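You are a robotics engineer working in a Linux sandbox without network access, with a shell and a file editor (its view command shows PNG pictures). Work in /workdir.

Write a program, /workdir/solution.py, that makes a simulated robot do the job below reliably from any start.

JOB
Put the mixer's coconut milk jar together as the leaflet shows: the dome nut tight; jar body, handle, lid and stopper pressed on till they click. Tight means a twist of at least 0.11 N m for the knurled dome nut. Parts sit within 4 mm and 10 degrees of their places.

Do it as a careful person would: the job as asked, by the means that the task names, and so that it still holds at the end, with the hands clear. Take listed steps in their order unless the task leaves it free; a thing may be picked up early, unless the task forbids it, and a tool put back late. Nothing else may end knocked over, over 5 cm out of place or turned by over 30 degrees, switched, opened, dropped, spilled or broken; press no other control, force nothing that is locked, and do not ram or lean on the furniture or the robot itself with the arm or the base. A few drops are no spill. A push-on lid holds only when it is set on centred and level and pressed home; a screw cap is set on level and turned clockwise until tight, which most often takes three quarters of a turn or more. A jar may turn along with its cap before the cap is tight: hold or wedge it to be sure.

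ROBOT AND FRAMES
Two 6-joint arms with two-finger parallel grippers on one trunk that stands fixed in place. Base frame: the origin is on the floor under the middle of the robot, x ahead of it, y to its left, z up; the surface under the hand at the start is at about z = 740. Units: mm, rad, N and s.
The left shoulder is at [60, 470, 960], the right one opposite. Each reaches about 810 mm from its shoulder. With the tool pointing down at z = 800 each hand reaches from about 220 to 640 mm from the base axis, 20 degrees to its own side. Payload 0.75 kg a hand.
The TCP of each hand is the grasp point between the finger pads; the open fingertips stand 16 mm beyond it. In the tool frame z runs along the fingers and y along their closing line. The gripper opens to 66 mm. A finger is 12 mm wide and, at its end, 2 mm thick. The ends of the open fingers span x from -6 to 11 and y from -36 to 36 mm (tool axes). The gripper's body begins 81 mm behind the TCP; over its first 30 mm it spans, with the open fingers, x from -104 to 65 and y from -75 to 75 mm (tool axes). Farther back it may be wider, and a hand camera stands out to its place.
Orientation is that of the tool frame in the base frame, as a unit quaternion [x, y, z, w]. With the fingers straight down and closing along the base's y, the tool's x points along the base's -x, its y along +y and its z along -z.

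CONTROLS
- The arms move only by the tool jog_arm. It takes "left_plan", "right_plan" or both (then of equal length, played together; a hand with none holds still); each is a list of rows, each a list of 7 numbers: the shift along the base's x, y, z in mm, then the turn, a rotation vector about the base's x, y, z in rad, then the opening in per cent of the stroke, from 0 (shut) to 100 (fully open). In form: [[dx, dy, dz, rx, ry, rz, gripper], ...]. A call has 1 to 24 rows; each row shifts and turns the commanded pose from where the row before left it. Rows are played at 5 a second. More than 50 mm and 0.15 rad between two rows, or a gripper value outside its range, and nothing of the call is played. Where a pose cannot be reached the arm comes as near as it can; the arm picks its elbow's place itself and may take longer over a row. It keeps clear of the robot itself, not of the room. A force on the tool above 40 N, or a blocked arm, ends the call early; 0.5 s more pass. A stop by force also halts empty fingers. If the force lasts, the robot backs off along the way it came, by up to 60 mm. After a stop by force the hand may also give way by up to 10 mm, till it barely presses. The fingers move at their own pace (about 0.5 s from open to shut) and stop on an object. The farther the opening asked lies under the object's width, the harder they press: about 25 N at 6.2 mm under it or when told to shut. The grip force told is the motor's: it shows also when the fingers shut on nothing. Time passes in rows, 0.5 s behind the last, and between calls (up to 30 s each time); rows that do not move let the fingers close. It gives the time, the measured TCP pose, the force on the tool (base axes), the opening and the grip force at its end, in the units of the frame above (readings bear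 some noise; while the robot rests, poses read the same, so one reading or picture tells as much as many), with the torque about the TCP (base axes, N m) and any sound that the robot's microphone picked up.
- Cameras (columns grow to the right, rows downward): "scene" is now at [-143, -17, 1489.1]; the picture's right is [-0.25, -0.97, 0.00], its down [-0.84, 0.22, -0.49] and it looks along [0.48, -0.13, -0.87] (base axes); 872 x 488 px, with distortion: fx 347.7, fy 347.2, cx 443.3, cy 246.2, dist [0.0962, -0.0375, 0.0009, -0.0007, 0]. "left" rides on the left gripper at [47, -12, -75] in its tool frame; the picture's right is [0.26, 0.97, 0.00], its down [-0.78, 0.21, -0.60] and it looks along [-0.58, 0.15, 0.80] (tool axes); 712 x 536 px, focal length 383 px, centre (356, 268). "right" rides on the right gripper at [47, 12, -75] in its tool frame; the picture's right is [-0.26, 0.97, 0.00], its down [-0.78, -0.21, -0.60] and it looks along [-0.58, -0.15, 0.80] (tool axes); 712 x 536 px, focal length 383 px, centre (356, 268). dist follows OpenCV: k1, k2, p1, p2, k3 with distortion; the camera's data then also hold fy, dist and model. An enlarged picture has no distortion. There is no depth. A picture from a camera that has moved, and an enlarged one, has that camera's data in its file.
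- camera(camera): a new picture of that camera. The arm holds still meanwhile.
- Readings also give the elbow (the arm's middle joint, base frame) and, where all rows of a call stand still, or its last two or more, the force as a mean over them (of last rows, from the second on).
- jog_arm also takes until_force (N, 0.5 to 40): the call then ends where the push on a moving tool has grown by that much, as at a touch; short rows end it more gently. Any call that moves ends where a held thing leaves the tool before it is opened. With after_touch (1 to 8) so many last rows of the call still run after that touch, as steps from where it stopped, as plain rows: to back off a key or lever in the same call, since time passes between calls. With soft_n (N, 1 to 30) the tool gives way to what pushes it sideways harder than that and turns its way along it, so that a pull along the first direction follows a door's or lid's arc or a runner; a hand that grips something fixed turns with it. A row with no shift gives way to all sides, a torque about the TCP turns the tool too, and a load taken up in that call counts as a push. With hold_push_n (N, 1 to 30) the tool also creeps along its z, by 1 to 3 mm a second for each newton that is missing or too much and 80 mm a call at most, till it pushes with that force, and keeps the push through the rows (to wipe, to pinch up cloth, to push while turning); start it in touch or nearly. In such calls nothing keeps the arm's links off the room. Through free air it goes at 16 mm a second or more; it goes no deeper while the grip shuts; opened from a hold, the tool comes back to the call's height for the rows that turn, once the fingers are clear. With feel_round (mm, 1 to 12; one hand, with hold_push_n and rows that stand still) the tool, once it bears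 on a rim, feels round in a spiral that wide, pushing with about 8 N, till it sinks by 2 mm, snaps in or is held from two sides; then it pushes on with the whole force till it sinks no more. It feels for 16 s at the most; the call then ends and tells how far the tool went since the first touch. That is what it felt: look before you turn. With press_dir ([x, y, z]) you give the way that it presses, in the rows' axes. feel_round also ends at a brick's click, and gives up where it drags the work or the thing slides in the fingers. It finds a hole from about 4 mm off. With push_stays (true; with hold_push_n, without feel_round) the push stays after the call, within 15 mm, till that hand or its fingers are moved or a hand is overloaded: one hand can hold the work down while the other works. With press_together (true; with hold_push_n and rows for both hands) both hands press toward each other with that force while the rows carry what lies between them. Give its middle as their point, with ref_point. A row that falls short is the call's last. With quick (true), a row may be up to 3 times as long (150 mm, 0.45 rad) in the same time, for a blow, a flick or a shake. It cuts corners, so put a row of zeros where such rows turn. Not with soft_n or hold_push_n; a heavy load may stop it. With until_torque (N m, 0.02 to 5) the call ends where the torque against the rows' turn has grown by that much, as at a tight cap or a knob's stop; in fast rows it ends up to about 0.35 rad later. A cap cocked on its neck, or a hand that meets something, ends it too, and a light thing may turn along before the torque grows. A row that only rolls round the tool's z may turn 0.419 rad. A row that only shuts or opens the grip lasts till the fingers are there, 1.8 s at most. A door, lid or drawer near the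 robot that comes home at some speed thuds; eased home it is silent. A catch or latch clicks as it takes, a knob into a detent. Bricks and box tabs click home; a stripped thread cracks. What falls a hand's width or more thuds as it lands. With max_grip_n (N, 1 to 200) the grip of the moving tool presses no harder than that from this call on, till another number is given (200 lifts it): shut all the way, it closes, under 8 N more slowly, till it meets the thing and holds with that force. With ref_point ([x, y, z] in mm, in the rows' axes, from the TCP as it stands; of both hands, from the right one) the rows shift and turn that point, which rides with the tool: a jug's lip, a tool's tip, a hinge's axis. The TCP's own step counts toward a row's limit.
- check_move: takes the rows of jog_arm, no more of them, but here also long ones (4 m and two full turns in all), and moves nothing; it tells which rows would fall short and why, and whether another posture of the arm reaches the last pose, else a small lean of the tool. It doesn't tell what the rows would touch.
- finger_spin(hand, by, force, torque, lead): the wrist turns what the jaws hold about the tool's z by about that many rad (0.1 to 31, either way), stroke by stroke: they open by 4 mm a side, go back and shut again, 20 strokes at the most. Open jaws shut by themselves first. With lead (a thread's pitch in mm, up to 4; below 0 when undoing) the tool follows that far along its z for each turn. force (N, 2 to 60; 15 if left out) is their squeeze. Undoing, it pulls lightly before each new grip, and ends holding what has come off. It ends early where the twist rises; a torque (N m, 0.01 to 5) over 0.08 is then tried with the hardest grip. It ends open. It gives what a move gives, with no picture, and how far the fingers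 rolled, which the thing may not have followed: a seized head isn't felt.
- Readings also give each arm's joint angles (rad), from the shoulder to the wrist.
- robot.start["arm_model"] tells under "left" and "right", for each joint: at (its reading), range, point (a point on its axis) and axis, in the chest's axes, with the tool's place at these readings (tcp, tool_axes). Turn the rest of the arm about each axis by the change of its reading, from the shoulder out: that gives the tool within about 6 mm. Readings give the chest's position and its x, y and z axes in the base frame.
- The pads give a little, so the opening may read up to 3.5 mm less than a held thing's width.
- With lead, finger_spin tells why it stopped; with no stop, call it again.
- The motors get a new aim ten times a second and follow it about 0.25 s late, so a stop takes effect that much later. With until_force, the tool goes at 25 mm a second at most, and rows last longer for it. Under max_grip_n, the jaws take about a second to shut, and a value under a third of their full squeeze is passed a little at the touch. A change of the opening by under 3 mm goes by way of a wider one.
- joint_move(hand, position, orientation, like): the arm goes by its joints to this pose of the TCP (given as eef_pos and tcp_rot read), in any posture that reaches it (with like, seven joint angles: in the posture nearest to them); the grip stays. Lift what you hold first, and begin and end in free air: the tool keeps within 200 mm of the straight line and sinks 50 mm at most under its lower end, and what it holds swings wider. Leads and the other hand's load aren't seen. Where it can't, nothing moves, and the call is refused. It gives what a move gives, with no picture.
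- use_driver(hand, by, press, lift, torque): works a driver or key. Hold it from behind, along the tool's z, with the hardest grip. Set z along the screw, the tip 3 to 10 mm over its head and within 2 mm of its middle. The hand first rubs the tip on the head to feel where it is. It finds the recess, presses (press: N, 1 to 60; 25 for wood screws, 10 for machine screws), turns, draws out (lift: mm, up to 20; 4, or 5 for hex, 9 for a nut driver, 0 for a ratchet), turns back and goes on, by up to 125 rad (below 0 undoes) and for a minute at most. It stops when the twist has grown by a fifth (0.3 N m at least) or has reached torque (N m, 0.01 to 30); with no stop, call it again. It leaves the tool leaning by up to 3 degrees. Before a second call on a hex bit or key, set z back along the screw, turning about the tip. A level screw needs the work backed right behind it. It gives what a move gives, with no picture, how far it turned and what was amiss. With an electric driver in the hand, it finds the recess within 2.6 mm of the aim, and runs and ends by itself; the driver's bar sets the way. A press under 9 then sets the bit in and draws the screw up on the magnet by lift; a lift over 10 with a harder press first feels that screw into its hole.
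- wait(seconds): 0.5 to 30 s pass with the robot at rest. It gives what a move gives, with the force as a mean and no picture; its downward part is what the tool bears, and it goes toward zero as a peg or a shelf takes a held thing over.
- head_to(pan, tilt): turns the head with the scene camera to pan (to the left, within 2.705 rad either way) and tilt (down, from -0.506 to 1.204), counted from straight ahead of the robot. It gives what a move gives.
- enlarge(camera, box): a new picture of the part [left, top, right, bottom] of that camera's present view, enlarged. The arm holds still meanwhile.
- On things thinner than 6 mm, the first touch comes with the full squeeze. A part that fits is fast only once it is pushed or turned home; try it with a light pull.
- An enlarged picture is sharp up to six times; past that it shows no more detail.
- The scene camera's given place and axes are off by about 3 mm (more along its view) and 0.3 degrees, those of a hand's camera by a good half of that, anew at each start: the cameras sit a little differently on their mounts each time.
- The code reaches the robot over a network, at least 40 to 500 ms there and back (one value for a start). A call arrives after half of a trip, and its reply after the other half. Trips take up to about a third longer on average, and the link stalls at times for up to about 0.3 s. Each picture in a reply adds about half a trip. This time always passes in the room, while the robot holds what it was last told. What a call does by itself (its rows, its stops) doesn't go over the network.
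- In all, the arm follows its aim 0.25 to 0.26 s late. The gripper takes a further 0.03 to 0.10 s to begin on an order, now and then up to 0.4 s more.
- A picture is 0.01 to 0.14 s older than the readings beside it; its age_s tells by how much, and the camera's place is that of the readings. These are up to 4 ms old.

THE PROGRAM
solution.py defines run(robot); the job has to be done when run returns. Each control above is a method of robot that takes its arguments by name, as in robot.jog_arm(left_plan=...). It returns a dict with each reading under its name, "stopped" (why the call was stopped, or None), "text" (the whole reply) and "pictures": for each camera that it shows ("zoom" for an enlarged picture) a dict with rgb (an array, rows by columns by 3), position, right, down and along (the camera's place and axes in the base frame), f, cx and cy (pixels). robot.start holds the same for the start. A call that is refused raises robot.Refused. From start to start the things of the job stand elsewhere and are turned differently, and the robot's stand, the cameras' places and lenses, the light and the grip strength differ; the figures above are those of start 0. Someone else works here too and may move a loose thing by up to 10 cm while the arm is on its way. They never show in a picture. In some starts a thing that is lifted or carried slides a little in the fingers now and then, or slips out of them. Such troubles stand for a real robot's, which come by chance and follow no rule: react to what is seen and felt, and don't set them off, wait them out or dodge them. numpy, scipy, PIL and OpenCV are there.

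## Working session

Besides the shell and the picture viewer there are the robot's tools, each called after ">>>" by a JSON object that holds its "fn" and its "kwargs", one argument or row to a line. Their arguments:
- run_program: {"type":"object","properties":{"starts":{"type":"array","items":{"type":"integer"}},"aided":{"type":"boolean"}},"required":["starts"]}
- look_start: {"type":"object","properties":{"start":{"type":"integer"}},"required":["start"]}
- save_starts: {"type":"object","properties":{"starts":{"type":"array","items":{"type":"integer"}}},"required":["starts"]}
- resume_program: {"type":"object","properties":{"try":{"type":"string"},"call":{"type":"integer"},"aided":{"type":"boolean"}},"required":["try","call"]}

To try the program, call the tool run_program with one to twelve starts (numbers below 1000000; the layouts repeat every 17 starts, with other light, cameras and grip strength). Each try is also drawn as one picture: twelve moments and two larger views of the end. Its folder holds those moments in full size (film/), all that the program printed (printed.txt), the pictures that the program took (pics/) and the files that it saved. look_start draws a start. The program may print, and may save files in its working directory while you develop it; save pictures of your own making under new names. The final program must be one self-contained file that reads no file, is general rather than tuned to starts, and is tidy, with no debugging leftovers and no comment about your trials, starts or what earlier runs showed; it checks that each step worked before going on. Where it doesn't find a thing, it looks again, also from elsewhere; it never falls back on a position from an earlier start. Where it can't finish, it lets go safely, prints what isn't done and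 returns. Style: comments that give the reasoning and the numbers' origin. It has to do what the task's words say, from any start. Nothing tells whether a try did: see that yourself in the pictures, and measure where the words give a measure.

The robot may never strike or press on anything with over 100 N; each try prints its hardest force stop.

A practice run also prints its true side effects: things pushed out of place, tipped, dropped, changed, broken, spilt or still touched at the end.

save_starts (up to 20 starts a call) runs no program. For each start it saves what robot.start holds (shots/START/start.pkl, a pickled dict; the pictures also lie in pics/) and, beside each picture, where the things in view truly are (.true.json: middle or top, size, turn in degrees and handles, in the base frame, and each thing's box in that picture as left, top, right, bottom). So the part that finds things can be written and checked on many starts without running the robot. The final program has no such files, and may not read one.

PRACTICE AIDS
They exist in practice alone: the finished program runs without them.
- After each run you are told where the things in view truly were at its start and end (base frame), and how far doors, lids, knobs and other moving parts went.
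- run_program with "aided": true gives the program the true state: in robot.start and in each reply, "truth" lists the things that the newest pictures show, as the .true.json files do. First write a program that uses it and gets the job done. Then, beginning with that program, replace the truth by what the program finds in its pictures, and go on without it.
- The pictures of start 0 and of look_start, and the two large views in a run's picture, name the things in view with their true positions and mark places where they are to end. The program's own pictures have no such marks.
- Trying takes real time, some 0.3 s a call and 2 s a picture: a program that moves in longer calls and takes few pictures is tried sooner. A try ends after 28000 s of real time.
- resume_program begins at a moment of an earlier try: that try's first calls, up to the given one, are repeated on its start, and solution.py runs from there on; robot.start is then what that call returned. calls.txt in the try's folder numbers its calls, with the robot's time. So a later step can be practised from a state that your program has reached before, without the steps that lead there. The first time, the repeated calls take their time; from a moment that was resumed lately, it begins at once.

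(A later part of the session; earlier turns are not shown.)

```bash
cd /workdir; ls; ls dev runs; wc -l dev/*.py
```

```text
dev
mont.py
pics
runs
shots
solution.py
start0
survey.py
dev:
base.py
cal_007_start0.pkl
cal_007_start17.pkl
dbg.py
e1.py
e2.py
e3.py
g1.py
g2.py
g3.pkl
g3.py
g4.py
gfit_shapes.py
kin0.py
o1.txt
o2.txt
s10_geom.py
s20_solids.py
s30_kin.py
s40_vision.py
sfit.py

runs:
002_start1
003_start0
004_start0
005_start0
006_start0
007_start0
007_start17
   61 dev/base.py
   22 dev/dbg.py
   20 dev/e1.py
   28 dev/e2.py
   23 dev/e3.py
   16 dev/g1.py
   21 dev/g2.py
   32 dev/g3.py
   25 dev/g4.py
   39 dev/gfit_shapes.py
   19 dev/kin0.py
   85 dev/s10_geom.py
  136 dev/s20_solids.py
   50 dev/s30_kin.py
  240 dev/s40_vision.py
   62 dev/sfit.py
  879 total
```

```bash
cd /workdir/dev; cat s10_geom.py s20_solids.py s30_kin.py
```

```text
import cv2
import numpy as np
from scipy.spatial import ConvexHull
from scipy.spatial.transform import Rotation

# ---------------------------------------------------------------------------
# Poses are 4 x 4 matrices; lengths are in mm, angles in rad.
# ---------------------------------------------------------------------------
DEG = np.pi / 180
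EX, EY, EZ = np.eye(3)
TABLE_Z = 740.0


def unit(v):
    v = np.asarray(v, float)
    return v / np.maximum(np.linalg.norm(v, axis=-1, keepdims=True), 1e-12)


def norm(v):
    return float(np.linalg.norm(v))


def rot(rotvec):
    return cv2.Rodrigues(np.asarray(rotvec, float).reshape(3, 1))[0]


def rotvec(R):
    return Rotation.from_matrix(R[:3, :3]).as_rotvec()


def pose(p=(0, 0, 0), R=None):
    T = np.eye(4)
    T[:3, 3] = p
    if R is not None:
        T[:3, :3] = R
    return T


def inv(T):
    return pose(-T[:3, :3].T @ T[:3, 3], T[:3, :3].T)


def apply(T, points):
    return np.asarray(points, float) @ T[:3, :3].T + T[:3, 3]


def moved(T, step):
    """T shifted by step[:3] and turned about its own origin by step[3:] (outer axes)."""
    return pose(T[:3, 3] + step[:3], rot(step[3:]) @ T[:3, :3])


def shifted(T, shift):
    return pose(T[:3, 3] + shift, T[:3, :3])


def step_between(A, B):
    """The step for which moved(A, step) is B."""
    return np.r_[B[:3, 3] - A[:3, 3], rotvec(B[:3, :3] @ A[:3, :3].T)]


def turn_between(a, b):
    """The shortest rotation that takes direction a to direction b."""
    a, b = unit(a), unit(b)
    axis = np.cross(a, b)
    if norm(axis) < 1e-9:
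        axis = np.cross(a, EX if abs(a[0]) < 0.9 else EY)
    return rot(unit(axis) * angle_between(a, b))


def angle_between(a, b):
    return float(np.arccos(np.clip(unit(a) @ unit(b), -1, 1)))


def yaw_of(T):
    return float(np.arctan2(T[1, 0], T[0, 0]))


def wrap(angle, period=2 * np.pi):
    return (angle + period / 2) % period - period / 2


def heading(angle):
    return np.array([np.cos(angle), np.sin(angle), 0.0])


# ---------------------------------------------------------------------------
# Solids. Every part is modelled from two kinds: turned ones and convex ones.
# Each can tell where a ray meets it and which edges a camera would see.
# ---------------------------------------------------------------------------
GREEN, WOOD, BLUE, RED, WHITE, BLACK, BRASS, BROWN, STEEL, FINGER = range(10)


class Lathe:
    """A solid of revolution about z from its (radius, height) outline, taken anticlockwise."""

    def __init__(self, material, outline, at=(0, 0)):
        self.material = material
        self.at = np.array([at[0], at[1], 0.0])
        self.a = np.array(outline, float)
        self.b = np.roll(self.a, -1, axis=0)
        along = unit(self.b - self.a)
        self.normal = np.c_[along[:, 1], -along[:, 0]]
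        bend = np.sum(self.normal * np.roll(self.normal, 1, axis=0), axis=1)
        self.crease = (self.a[:, 0] > 0) & (bend < 0.999)
        self.sharp = bend < 0.8
        low, high = self.a[:, 1].min(), self.a[:, 1].max()
        self.centre = self.at + [0, 0, (low + high) / 2]
        self.radius = float(np.hypot(self.a[:, 0].max(), (high - low) / 2))

    def hit(self, eye, rays):
        """Distance along each unit ray to the surface; inf where it misses."""
        o = eye - self.at
        dx, dy, dz = (rays[:, k, None] for k in range(3))
        (r0, z0), (r1, z1) = self.a.T, self.b.T
        flat = np.abs(z1 - z0) < 1e-6
        slope = (r1 - r0) / np.where(flat, 1, z1 - z0)
        base = r0 + slope * (o[2] - z0)
        qa = dx * dx + dy * dy - (slope * dz) ** 2
        qb = o[0] * dx + o[1] * dy - base * slope * dz
        qc = o[0] ** 2 + o[1] ** 2 - base ** 2
        with np.errstate(all="ignore"):
            root = np.sqrt(qb * qb - qa * qc)
            best = np.full(qa.shape, np.inf)
            for t in ((-qb - root) / qa, (-qb + root) / qa):
                z = o[2] + t * dz
                best = np.where(~flat & (t > 0) & ((z - z0) * (z - z1) <= 0), np.minimum(best, t), best)
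            t = (z0 - o[2]) / dz
            r = np.hypot(o[0] + t * dx, o[1] + t * dy)
            best = np.where(flat & (t > 0) & ((r - r0) * (r - r1) <= 0), t, best)
        return best.min(axis=1)

    def edges(self, eye, spacing):
        """Points and tangents of the outline and the sharp creases as seen from the eye."""
        o = eye - self.at
        reach, bearing = np.hypot(o[0], o[1]) + 1e-9, np.arctan2(o[1], o[0])
        points, tangents = [], []
        for k in np.flatnonzero(self.crease):
            r, z = self.a[k]
            phi = np.linspace(0, 2 * np.pi, int(np.clip(2 * np.pi * r / spacing, 12, 120)), endpoint=False)
            facing = [n[0] * (reach * np.cos(phi - bearing) - r) + n[1] * (o[2] - z) > 0
                      for n in (self.normal[k - 1], self.normal[k])]
            phi = phi[(facing[0] != facing[1]) | (facing[0] & self.sharp[k])]
            points.append(np.c_[r * np.cos(phi), r * np.sin(phi), np.full(len(phi), z)])
            tangents.append(np.c_[-np.sin(phi), np.cos(phi), np.zeros(len(phi))])
        for a, b, n in zip(self.a, self.b, self.normal):
            count = min(int(norm(b - a) / spacing), 40)
            if n[0] < 0.1 or count == 0:
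                continue
            cosine = (a[0] - n[1] * (o[2] - a[1]) / n[0]) / reach
            if abs(cosine) < 1:
                for phi in bearing + np.arccos(cosine) * np.array([1, -1]):
                    ends = np.outer([a[0], b[0]], heading(phi)) + np.outer([a[1], b[1]], EZ)
                    points.append(ends[0] + np.outer((np.arange(count) + 0.5) / count, ends[1] - ends[0]))
                    tangents.append(np.tile(unit(ends[1] - ends[0]), (count, 1)))
        return np.vstack(points) + self.at, np.vstack(tangents), None


class Hull:
    """The convex hull of some points, grown by a rounding radius."""

    def __init__(self, material, corners, rounding=0.0):
        self.material, self.rounding = material, rounding
        self.corners = np.array(corners, float)
        hull = ConvexHull(self.corners)
        self.planes = hull.equations[np.unique(hull.equations.round(5), axis=0, return_index=True)[1]]
        ends, normals = [], []
        for face, (simplex, neighbours) in enumerate(zip(hull.simplices, hull.neighbors)):
            for k, other in enumerate(neighbours):
                pair = hull.equations[[face, other], :3]
                if other > face and pair[0] @ pair[1] < 0.9999:
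                    ends.append(self.corners[np.sort(np.delete(simplex, k))])
                    normals.append(pair)
        self.ends, self.normals = np.array(ends), np.array(normals)
        self.centre = self.corners.mean(axis=0)
        self.radius = float(np.linalg.norm(self.corners - self.centre, axis=1).max() + rounding)

    def hit(self, eye, rays):
        height = self.planes[:, :3] @ eye + self.planes[:, 3] - self.rounding
        rate = rays @ self.planes[:, :3].T
        t = -height / np.where(np.abs(rate) < 1e-12, 1e-12, rate)
        enter = np.where(rate < 0, t, -np.inf).max(axis=1)
        leave = np.where(rate >= 0, t, np.inf).min(axis=1)
        return np.where((enter < leave) & (enter > 0), enter, np.inf)

    def edges(self, eye, spacing):
        """Points, tangents and outward directions (zero at a crease) of the visible edges."""
        facing = np.einsum("ekj,ej->ek", self.normals, eye - self.ends[:, 0]) > self.rounding
        outline = facing[:, 0] != facing[:, 1]
        square = np.sum(self.normals[:, 0] * self.normals[:, 1], axis=1) < 0.5
        crease = facing.all(axis=1) & square & (self.rounding < 1.0)
        points, tangents, outward = [np.zeros((0, 3))], [np.zeros((0, 3))], [np.zeros((0, 3))]
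        for k in np.flatnonzero(outline | crease):
            a, b = self.ends[k]
            count = min(int(norm(b - a) / spacing + 0.7), 60)
            if count:
                out = unit(self.normals[k].sum(axis=0))
                if outline[k]:
                    side = unit(np.cross(b - a, a - eye))
                    out = side * np.sign(side @ out)
                points.append(a + self.rounding * out + np.outer((np.arange(count) + 0.5) / count, b - a))
                tangents.append(np.tile(unit(b - a), (count, 1)))
                outward.append(np.tile(out * outline[k], (count, 1)))
        return np.vstack(points), np.vstack(tangents), np.vstack(outward)


def box(material, xs, ys, zs, rounding=0.0, yaw=0.0):
    spans = [(low + rounding, high - rounding) for low, high in (xs, ys, zs)]
    corners = np.array([[x, y, z] for x in spans[0] for y in spans[1] for z in spans[2]])
    return Hull(material, corners @ rot(EZ * yaw).T, rounding)


def wire(material, a, b, radius):
    """A level rod from a to b."""
    side = np.cross(unit(np.subtract(b, a)), EZ)
    return Hull(material, [end + 0.01 * (i * side + j * EZ) for end in (a, b) for i in (-1, 1) for j in (-1, 1)], radius)


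def ring(material, inner, outer, low, high, at=(0, 0)):
    return Lathe(material, [(inner, low), (outer, low), (outer, high), (inner, high)], at)


# ---------------------------------------------------------------------------
# Arm kinematics. Link lengths are those that reproduce the TCP readings from
# the joint readings; the left arm mirrors the right one in joints 1, 4 and 6.
# ---------------------------------------------------------------------------
SIDE = {"right": 1, "left": -1}
UPPER_ARM, ELBOW_SET, FOREARM, HAND = 300.0, 59.55, 300.0, 199.8
JOINT_LOW = np.array([-3.054, -1.815, 0.035, -3.054, -1.832, -3.054])
JOINT_HIGH = np.array([3.054, 1.221, 3.106, 3.054, 2.199, 3.054])


def shoulder(side):
    return np.array([60.0, -470.0 * side, 960.0])


def chain(side, q):
    """The tool's pose, and each joint's axis and a point on it."""
    R, p, axes, points = np.eye(3), shoulder(side), [], []
    links = ((0, 0, 0), (ELBOW_SET, 0, UPPER_ARM), (0, 0, FOREARM), (0, 0, 0), (0, 0, 0), (0, 0, HAND))
    for angle, axis, link in zip(q, (side * EZ, EY, EY, side * EZ, EY, side * EZ), links):
        axes.append(R @ axis)
        points.append(p)
        R = R @ rot(axis * angle)
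        p = p + R @ link
    return pose(p, R), np.array(axes), np.array(points)


def forward(side, q):
    return chain(side, q)[0]


def jacobian(side, q, point=None):
    """Shift (of the TCP, or of a point that rides with it) and turn for each joint's turn."""
    T, axes, points = chain(side, q)
    return np.vstack([np.cross(axes, (T[:3, 3] if point is None else point) - points).T, axes.T])


def inverse(side, T):
    """Joint angles for a tool pose, elbow up and wrist bent down; None beyond the arm's length."""
    wrist = T[:3, 3] - HAND * T[:3, 2] - shoulder(side)
    upper, span = np.hypot(UPPER_ARM, ELBOW_SET), norm(wrist)
    if not 60 < span < upper + FOREARM:
        return None
    bend = np.arccos((span ** 2 - upper ** 2 - FOREARM ** 2) / (2 * upper * FOREARM))
    lean = np.arctan2(np.hypot(*wrist[:2]), wrist[2]) - np.arctan2(FOREARM * np.sin(bend), upper + FOREARM * np.cos(bend))
    set_angle, waist = np.arctan2(ELBOW_SET, UPPER_ARM), np.arctan2(wrist[1], wrist[0])
    R = (rot(EZ * waist) @ rot(EY * (lean + bend))).T @ T[:3, :3]
    return np.array([side * waist, lean - set_angle, bend + set_angle, side * np.arctan2(R[1, 2], R[0, 2]),
                     np.arccos(np.clip(R[2, 2], -1, 1)), side * np.arctan2(R[2, 1], -R[2, 0])])
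```

```bash
cd /workdir/dev; cat s40_vision.py gfit_shapes.py
```

```text
# ---------------------------------------------------------------------------
# Vision: the models' edges are projected into a picture, matched with the
# colour steps found there, and the poses are solved for by least squares.
# ---------------------------------------------------------------------------
# Pictures are held as (weighted log brightness, log red/green, log blue/green):
# a colour step then looks the same in any light, and shadows count for little.
BRIGHTNESS_WEIGHT = 0.4
COLOURS = np.array([  # measured in the pictures; one row for each material
    [4.95, -0.14, -0.16], [4.9, 0.22, -0.39], [4.6, -0.32, 0.56], [4.45, 0.84, -0.21],
    [5.3, 0.02, -0.06], [3.95, 0.0, 0.0], [4.45, 0.3, -0.85], [4.3, 0.36, -0.38],
    [4.7, 0.04, -0.1], [3.7, 0.0, -0.02]]) * [BRIGHTNESS_WEIGHT, 1, 1]


def colour_features(rgb):
    log = np.log(rgb.astype(np.float32) + 10)
    return np.dstack([BRIGHTNESS_WEIGHT * log.mean(axis=2), log[..., 0] - log[..., 1], log[..., 2] - log[..., 1]])


class Thing:
    """Something with a pose: in the base frame, or in the frame of the camera it rides with."""

    def __init__(self, name, solids, at=None, rides_with=None):
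        self.name, self.solids, self.pose, self.rides_with = name, solids, at, rides_with

    def world(self):
        return self.pose if self.rides_with is None else self.rides_with.pose @ self.pose


class Picture:
    """A pinhole picture; camera is the Thing whose pose is the viewpoint."""

    def __init__(self, data, camera):
        self.camera, self.rgb = camera, data["rgb"]
        self.f, self.centre = data["f"], np.array([data["cx"], data["cy"]]) - 0.5
        self.size = np.array(self.rgb.shape[1::-1])
        self.features = colour_features(self.rgb)
        self.blurred = {}

    def project(self, in_camera):
        return self.f * in_camera[..., :2] / in_camera[..., 2:] + self.centre

    def pixel_of(self, points):
        return self.project(apply(inv(self.camera.pose), points))

    def point_at(self, pixel, z):
        """Where the ray through a pixel meets the level z."""
        ray = self.camera.pose[:3, :3] @ np.r_[(np.asarray(pixel) - self.centre) / self.f, 1]
        return self.camera.pose[:3, 3] + ray * (z - self.camera.pose[2, 3]) / ray[2]

    def sample(self, pixels, blur):
        if blur not in self.blurred:
            self.blurred[blur] = cv2.GaussianBlur(self.features, (0, 0), blur)
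        grid = pixels.astype(np.float32)
        return cv2.remap(self.blurred[blur], grid[..., 0], grid[..., 1], cv2.INTER_LINEAR,
                         borderMode=cv2.BORDER_REPLICATE)


def camera_pose(data):
    U, _, Vt = np.linalg.svd(np.c_[data["right"], data["down"], data["along"]])
    return pose(data["position"], U @ Vt)


class Edges:
    """The edge points of some things that one picture should show, given all that may hide them."""

    def __init__(self, picture, things, scene, spacing=7.0):
        self.picture, self.things = picture, things
        to_camera = inv(picture.camera.pose)
        solids = [(thing, solid, T) for thing in dict.fromkeys(list(things) + list(scene))
                  for T in [to_camera @ thing.world()] for solid in thing.solids if self._in_view(solid, T)]
        parts = [(np.zeros((0, 3)),) * 4 + (np.zeros(0, int),) * 2]
        for index, (thing, solid, T) in enumerate(solids):
            if thing in things:
                step = spacing * max(norm(apply(T, solid.centre)), 60) / picture.f
                points, tangents, outward = solid.edges(inv(T)[:3, 3], step)
                outward = np.full_like(points, np.nan) if outward is None else outward @ T[:3, :3].T
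                parts.append((points, apply(T, points), tangents @ T[:3, :3].T, outward,
                              np.full(len(points), index), np.full(len(points), things.index(thing))))
        local, X, tangent, outward, index, owner = (np.concatenate(column) for column in zip(*parts))
        pixels = picture.project(X)
        keep = (X[:, 2] > 20) & np.all((pixels > 4) & (pixels < picture.size - 5), axis=1)
        local, X, tangent, outward, index, owner = (a[keep] for a in (local, X, tangent, outward, index, owner))
        across = unit(np.cross(tangent, X))
        visible, materials = self._sides(solids, X, across, outward, index)
        self.local, self.owner, self.materials = local[visible], owner[visible], materials[visible]
        self.normal = unit(picture.project(X + 0.01 * across) - picture.project(X))[visible]
        # Steel mirrors its surroundings, and a crease has one material on both
        # sides: there any step will do. Elsewhere it must be the right step.
        self.crease = self.materials[:, 0] == self.materials[:, 1]
        vivid = np.isin(self.materials, (BLUE, RED, FINGER)).any(axis=1)
        self.any_step = self.crease | ((self.materials == STEEL).any(axis=1) & ~vivid)
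        self.expected = unit(COLOURS[self.materials[:, 1]] - COLOURS[self.materials[:, 0]])
        self.weight = np.where(self.crease, 0.25, np.where(self.any_step, 0.6, 1.0))

    def _in_view(self, solid, T):
        c = apply(T, solid.centre)
        low, high = -self.picture.centre / self.picture.f, (self.picture.size - self.picture.centre) / self.picture.f
        return (np.all(c[:2] - low * c[2] > -solid.radius * np.hypot(1, low))
                and np.all(high * c[2] - c[:2] > -solid.radius * np.hypot(1, high)))

    @staticmethod
    def _sides(solids, X, across, outward, index):
        """Cast a ray just either side of each point: is it in sight, and between which materials?"""
        count, distance = len(X), np.tile(np.linalg.norm(X, axis=1), 2)
        offset = np.vstack([-across, across])
        rays = unit(np.vstack([X, X]) + 0.35 * offset)
        own, convex = np.tile(index, 2), np.tile(~np.isnan(outward[:, 0]), 2)
        inside = convex & (np.sum(offset * np.nan_to_num(np.vstack([outward, outward])), axis=1) <= 0)
        nearest, met = np.where(inside, distance, np.inf), np.where(inside, own, -1)
        for k, (_, solid, T) in enumerate(solids):
            c = apply(T, solid.centre)
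            near = np.flatnonzero((c @ c - (rays @ c) ** 2 < solid.radius ** 2) & ~(convex & (own == k)))
            if len(near):
                t = solid.hit(inv(T)[:3, 3], rays[near] @ T[:3, :3])
                closer = t < nearest[near]
                nearest[near[closer]], met[near[closer]] = t[closer], k
        ahead = (distance - nearest).reshape(2, count)
        mine = (met == own).reshape(2, count)
        visible = (np.all((ahead < 1.5) | (mine & (ahead < 12)), axis=0) & np.any(ahead < 1.5, axis=0)
                   & np.any(mine & (ahead > -12), axis=0))
        material = np.array([solid.material for _, solid, _ in solids] + [GREEN])
        return visible, material[met].reshape(2, count).T

    def in_camera(self):
        X = np.zeros_like(self.local)
        to_camera = inv(self.picture.camera.pose)
        for k, thing in enumerate(self.things):
            X[self.owner == k] = apply(to_camera @ thing.world(), self.local[self.owner == k])
        return X

    def strength(self, pixels, blur):
        """How well the colour step at pixels (one row for each edge point) fits that edge."""
        gap = 1.2 * blur * self.normal[:, None]
        step = self.picture.sample(pixels + gap, blur) - self.picture.sample(pixels - gap, blur)
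        size = np.linalg.norm(step, axis=2)
        agreeing = np.maximum(np.einsum("nmk,nk->nm", step, self.expected), 0)
        return np.where(self.any_step[:, None], 0.7 * size, agreeing)

    def search(self, reach, blur):
        """For each point the best step within reach pixels along its normal: its pixel and a weight."""
        pixels = self.picture.project(self.in_camera())
        stride = max(0.5, blur / 2)
        offsets = np.arange(-np.ceil(reach / stride) - 1, np.ceil(reach / stride) + 2) * stride
        strength = self.strength(pixels[:, None] + offsets[None, :, None] * self.normal[:, None], blur)
        middle = strength[:, 1:-1]
        peak = (middle >= strength[:, :-2]) & (middle > strength[:, 2:])
        merit = peak * np.sqrt(middle) * np.exp(-0.5 * (offsets[1:-1] / (0.8 * reach)) ** 2)
        rows, best = np.arange(len(pixels)), merit.argmax(axis=1) + 1
        a, b, c = (strength[rows, best + k] for k in (-1, 0, 1))
        offset = offsets[best] + stride * np.clip(0.5 * (a - c) / np.minimum(a - 2 * b + c, -1e-9), -1, 1)
        # Steps under 0.03 are grain; from 0.12 on they are plain edges.
        found = np.clip((b - 0.03) / 0.09, 0, 1) * (merit.max(axis=1) > 0)
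        return pixels + offset[:, None] * self.normal, found


def fit(pictures, things, scene, priors, reaches=(12, 7, 4, 2.5)):
    """Adjust the poses named in priors till the things' edges match the pictures.

    priors maps a Thing (a camera, too) to (its expected pose, the covariance of
    a step from there). reaches are the search widths in pixels, round by round.
    Returns the share of each thing's edge points that found their edge and
    their number, and the covariance left in each adjusted pose.
    """
    free = list(priors)
    slot = {thing: slice(6 * k, 6 * k + 6) for k, thing in enumerate(free)}
    stiffness = {thing: np.linalg.inv(priors[thing][1]) for thing in free}
    H = np.eye(6 * len(free))
    for number, reach in enumerate(reaches):
        if number == 0 or reaches[number - 1] > 5:
            edge_sets = [e for e in (Edges(p, things, scene) for p in pictures) if len(e.local)]
        matches = [e.search(reach, float(np.clip(np.round(reach / 5), 1, 4))) for e in edge_sets]
        for scale in (reach / 2, reach / 3, reach / 4):
            H, g = np.zeros_like(H), np.zeros(len(H))
            for thing in free:
                H[slot[thing], slot[thing]] = stiffness[thing]
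                g[slot[thing]] = stiffness[thing] @ step_between(thing.pose, priors[thing][0])
            for edges, (target, found) in zip(edge_sets, matches):
                J, miss = _edge_equations(edges, target, slot, len(H))
                # Neighbouring points err alike, so each counts as if 3 px uncertain.
                weight = edges.weight * found / (1 + (miss / scale) ** 2) ** 2 / max(3.0, reach / 2) ** 2
                H += J.T @ (J * weight[:, None])
                g += J.T @ (weight * miss)
            step = np.linalg.solve(H, g)
            for thing in free:
                thing.pose = moved(thing.pose, step[slot[thing]])
    covariance = np.linalg.inv(H)
    return agreement(edge_sets, things), {thing: covariance[slot[thing], slot[thing]] for thing in free}


def _edge_equations(edges, target, slot, size):
    """Each point's miss along its normal, and how the free poses' steps would move it."""
    picture, camera = edges.picture, edges.picture.camera
    X = edges.in_camera()
    miss = np.sum((target - picture.project(X)) * edges.normal, axis=1)
    slope = picture.f / X[:, 2:] * np.c_[edges.normal, -np.sum(edges.normal * X[:, :2], axis=1) / X[:, 2]]
    slope, X = slope @ camera.pose[:3, :3].T, apply(camera.pose, X)
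    J = np.zeros((len(X), size))

    def add(rows, thing, sign):
        if thing in slot:
            axes = np.eye(3) if thing.rides_with is None else thing.rides_with.pose[:3, :3]
            turning = np.cross(X[rows] - thing.world()[:3, 3], slope[rows])
            J[rows, slot[thing]] += sign * np.c_[slope[rows] @ axes, turning @ axes]

    for k, thing in enumerate(edges.things):
        rows = edges.owner == k
        add(rows, thing, 1)
        add(rows, thing.rides_with, 1)
        add(rows, camera, -1)
    return J, miss


def agreement(edge_sets, things):
    """For each thing: the weighted share of its edge points that lie on a fitting edge, and their count."""
    good, total = np.zeros(len(things)), np.zeros(len(things))
    for edges in edge_sets:
        target, found = edges.search(3.0, 1.0)
        X = edges.in_camera()
        miss = np.linalg.norm(target - edges.picture.project(X), axis=1)
        good += np.bincount(edges.owner, edges.weight * found * (miss < 2.5), len(things))
        total += np.bincount(edges.owner, edges.weight, len(things))
    return {thing: (good[k] / max(total[k], 1e-9), total[k]) for k, thing in enumerate(things)}


def best_shift(picture, things, scene, reach):
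    """The shift in the picture, up to reach pixels, that lays the things' edges best on it, and its merit."""
    edges = Edges(picture, things, scene, spacing=10.0)
    if len(edges.local) < 8:
        return np.zeros(2), 0.0
    pixels, shift = picture.project(edges.in_camera()), np.zeros(2)
    stride = max(reach / 14, 2.0)
    for count, stride in ((int(reach / stride), stride), (3, stride / 3)):
        line = np.arange(-count, count + 1) * stride
        shifts = shift + np.stack(np.meshgrid(line, line), axis=-1).reshape(-1, 2)
        strength = edges.strength(pixels[:, None] + shifts, float(np.clip(np.round(stride * 0.7), 1, 6)))
        merit = edges.weight @ (strength / (strength + 0.12)) / edges.weight.sum()
        shift = shifts[merit.argmax()]
    return shift, float(merit.max())


G={'fR': 54.67, 'fRb': 51.82, 'fH': 46.01, 'fRi': 47.17, 'fC': 1.5, 'fF': 30.09, 'fP': 37.0, 'fPz': 30.8, 'fCr': 10.65, 'fCz': 33.49, 'fS': 3.41, 'fSz': 66.34, 'fT': 2.94, 'lugw': 7.71, 'lug0': 12.55, 'lug1': 29.3, 'bR': 12.3, 'bH': 9, 'bRi': 5.31, 'sR': 9.35, 'sH': 8, 'sRi': 5.42, 'hR': 9.24, 'hH': 8, 'hS': 3.8, 'wL': 29.85, 'wW': 4.19, 'wW0': 3.06, 'wR': 1.54, 'wZ': 4.05, 'nR': 12.19, 'nZ': 13, 'nR1': 11.8, 'nR2': 11.05, 'nZ2': 16.99, 'gR': 46.19, 'gRi': 39.17, 'gH': 8, 'vR': 37.19, 'vRi': 33.96, 'vW': 36.5, 'vZ': 88.43, 'vB': 8, 'jR': 58.41, 'jRb': 44.59, 'jW': 1.16, 'k0': 60, 'k1': 79.32, 'kw': 10.7, 'kz0': 66.15, 'kz1': 85.75, 'kx0': 64.99, 'kx1': 75.75, 'ky': 7.26, 'lR': 61.06, 'lZ0': 8.73, 'lZ1': 11.84, 'lZ2': 12.8, 'lN': 18.83, 'lNi': 13.28, 'pR': 19.05, 'pZ0': 10.4, 'pZ1': 14.0, 'pZ2': 16.17, 'pRp': 13, 'pK': 9.79, 'ax0': 35.45, 'ax1': 51.2, 'aw': 10.86, 'cap': 5.76, 'capw': 10.67, 'capx0': 33.5, 'barz': 71.65, 'barx': -0.42, 'barw': 10.27, 'pegx0': 1.32, 'pegx1': 10.88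, 'pegw': 6.97, 'pegz': 55, 'ar': 3.5, 'postx': 57.58, 'posty': -85.36, 'postw': 13.0, 'postw2': 12.51, 'br': 2.68, 'pegR': 8.3}
def shapes(G):
    g=type('g',(),G)
    def beater(n):
        S=[Lathe(STEEL,[(g.hS,0),(g.hR,0),(g.hR,g.hH),(g.hS,g.hH)])]
        S[0].crease[[0,3]]=False
        c=g.wL-g.wR-g.wW
        loop=[(g.hR-1,-g.wW0)]+[(c+g.wW*np.cos(a),g.wW*np.sin(a)) for a in np.linspace(-np.pi/2,np.pi/2,5)]+[(g.hR-1,g.wW0)]
        for k in range(n):
            P=np.c_[loop,np.full(len(loop),g.wZ)]@rot(EZ*2*np.pi*k/n).T
            S+=[wire(STEEL,a,b,g.wR) for a,b in zip(P,P[1:])]
        return S
    S={}
    S['foot']=[Lathe(BLUE,[(0,0),(g.fRb,0),(g.fR,g.fF),(g.fR,g.fH),(g.fRi+g.fC,g.fH),(g.fRi,g.fH-g.fC),(g.fRi,g.fF),(0,g.fF)]),
       ring(STEEL,0,g.fP,g.fF,g.fPz),ring(STEEL,0,g.fCr,g.fPz,g.fCz),box(STEEL,(-g.fS,g.fS),(-g.fS,g.fS),(g.fCz,g.fSz)),
       Lathe(STEEL,[(0,g.fSz),(g.fT,g.fSz),(g.fT,77),(g.fT-1,78),(0,78)])]+[box(BLUE,(48,66),(-g.lugw,g.lugw),(g.lug0,g.lug1),2,k*np.pi/2) for k in range(4)]
    S['bush']=[ring(BLACK,g.bRi,g.bR,0,g.bH)]
    S['spacer']=[ring(BRASS,g.sRi,g.sR,0,g.sH)]
    S['beater4']=beater(4);S['beater2']=beater(2)
    S['nut']=[Lathe(STEEL,[(0,0),(g.nR,0),(g.nR,g.nZ),(g.nR2,g.nZ2),(0,20)])]
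    S['gasket']=[ring(RED,g.gRi,g.gR,0,g.gH)]
    S['sleeve']=[ring(WHITE,g.vRi,g.vR,g.vZ,98),ring(STEEL,g.vW-1,g.vW,g.vB,g.vZ),ring(STEEL,g.vRi,g.vR,0,g.vB)]
    S['body']=[Lathe(STEEL,[(g.jRb-g.jW,0),(g.jRb,0),(g.jR,105),(g.jR-g.jW,105)]),
       box(BLUE,(56,g.kx0),(-g.kw,g.kw),(g.kz0,g.kz1),.5),box(BLUE,(g.kx1,g.k1),(-g.kw,g.kw),(g.kz0,g.kz1),.5),
       box(BLUE,(g.k0,g.k1),(-g.kw,-g.ky),(g.kz0,g.kz1),.5),box(BLUE,(g.k0,g.k1),(g.ky,g.kw),(g.kz0,g.kz1),.5)]
    S['lid']=[Lathe(WHITE,[(g.lNi,0),(55,0),(55,g.lZ0),(g.lR,g.lZ0),(g.lR,g.lZ1),(g.lN,g.lZ2),(g.lNi,g.lZ2)]),ring(BLUE,g.lNi,g.lN,g.lZ2,30)]
    S['stopper']=[Lathe(WHITE,[(0,0),(g.pRp-2,0),(g.pRp,2.5),(g.pRp,g.pZ0),(g.pR,g.pZ0),(g.pR,g.pZ1),(g.pR-2,g.pZ2),(g.pK,g.pZ2),(g.pK,30.5),(g.pK-1.5,32),(0,32)])]
    S['handle']=[box(BLUE,(g.ax0,g.ax1),(-g.aw,g.aw),(g.cap-2,86),g.ar),box(WHITE,(g.capx0,52),(-g.capw,g.capw),(0,g.cap),2),
       box(BLUE,(g.barx,g.ax1-1),(-g.barw,g.barw),(g.barz,86),g.ar),box(BLUE,(g.pegx0,g.pegx1),(-g.pegw,g.pegw),(g.pegz,g.barz+2),.8)]
    S['small board']=[box(WOOD,(-120,120),(-150,150),(0,12),g.br)]+[Lathe(BROWN,[(0,12),(g.pegR,12),(g.pegR,19),(r,19),(r,27),(0,27)],at) for at,r in [((-75,-100),4),((-75,-35),4),((55,-100),2.8),((55,-20),2.8)]]
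    S['large board']=[box(WOOD,(-135,135),(-150,150),(0,12),g.br),box(BROWN,(g.postx-g.postw,g.postx+g.postw),(g.posty-g.postw2,g.posty+g.postw2),(12,96),.5)]
    return S
GF=dict(xa=8.6,xb=-1.7,zt=16.7,yt=0.5,xc=-28.6,yc=7.3,xd=22,yd=4.7,xc2=-20,yc2=28,xd2=20.5,yd2=28.7,ox=19.3,oz=-55,orr=11.7,oy=25,oy0=7)
def finger(G,s):
    g=type('g',(),G)
    blade=[(g.xa,0,g.zt),(g.xb,0,g.zt),(g.xa,g.yt,g.zt),(g.xb,g.yt,g.zt),(g.xc,g.yc,-60),(g.xd,g.yd,-45),(g.xc2,g.yc2,-60),(g.xd2,g.yd2,-45)]
    boss=[(g.ox+g.orr*np.cos(a),y,g.oz+g.orr*np.sin(a)) for a in np.radians([0,30,60,90,120]) for y in(g.oy0,g.oy)]+[(x,y,-75) for x in(g.ox+g.orr,-5) for y in(g.oy0+2,g.oy)]
    return [Hull(FINGER,np.array(blade)*[1,s,1]),Hull(FINGER,np.array(boss)*[1,s,1])]
def fshapes(G): return {1:finger(G,1),-1:finger(G,-1)}
```

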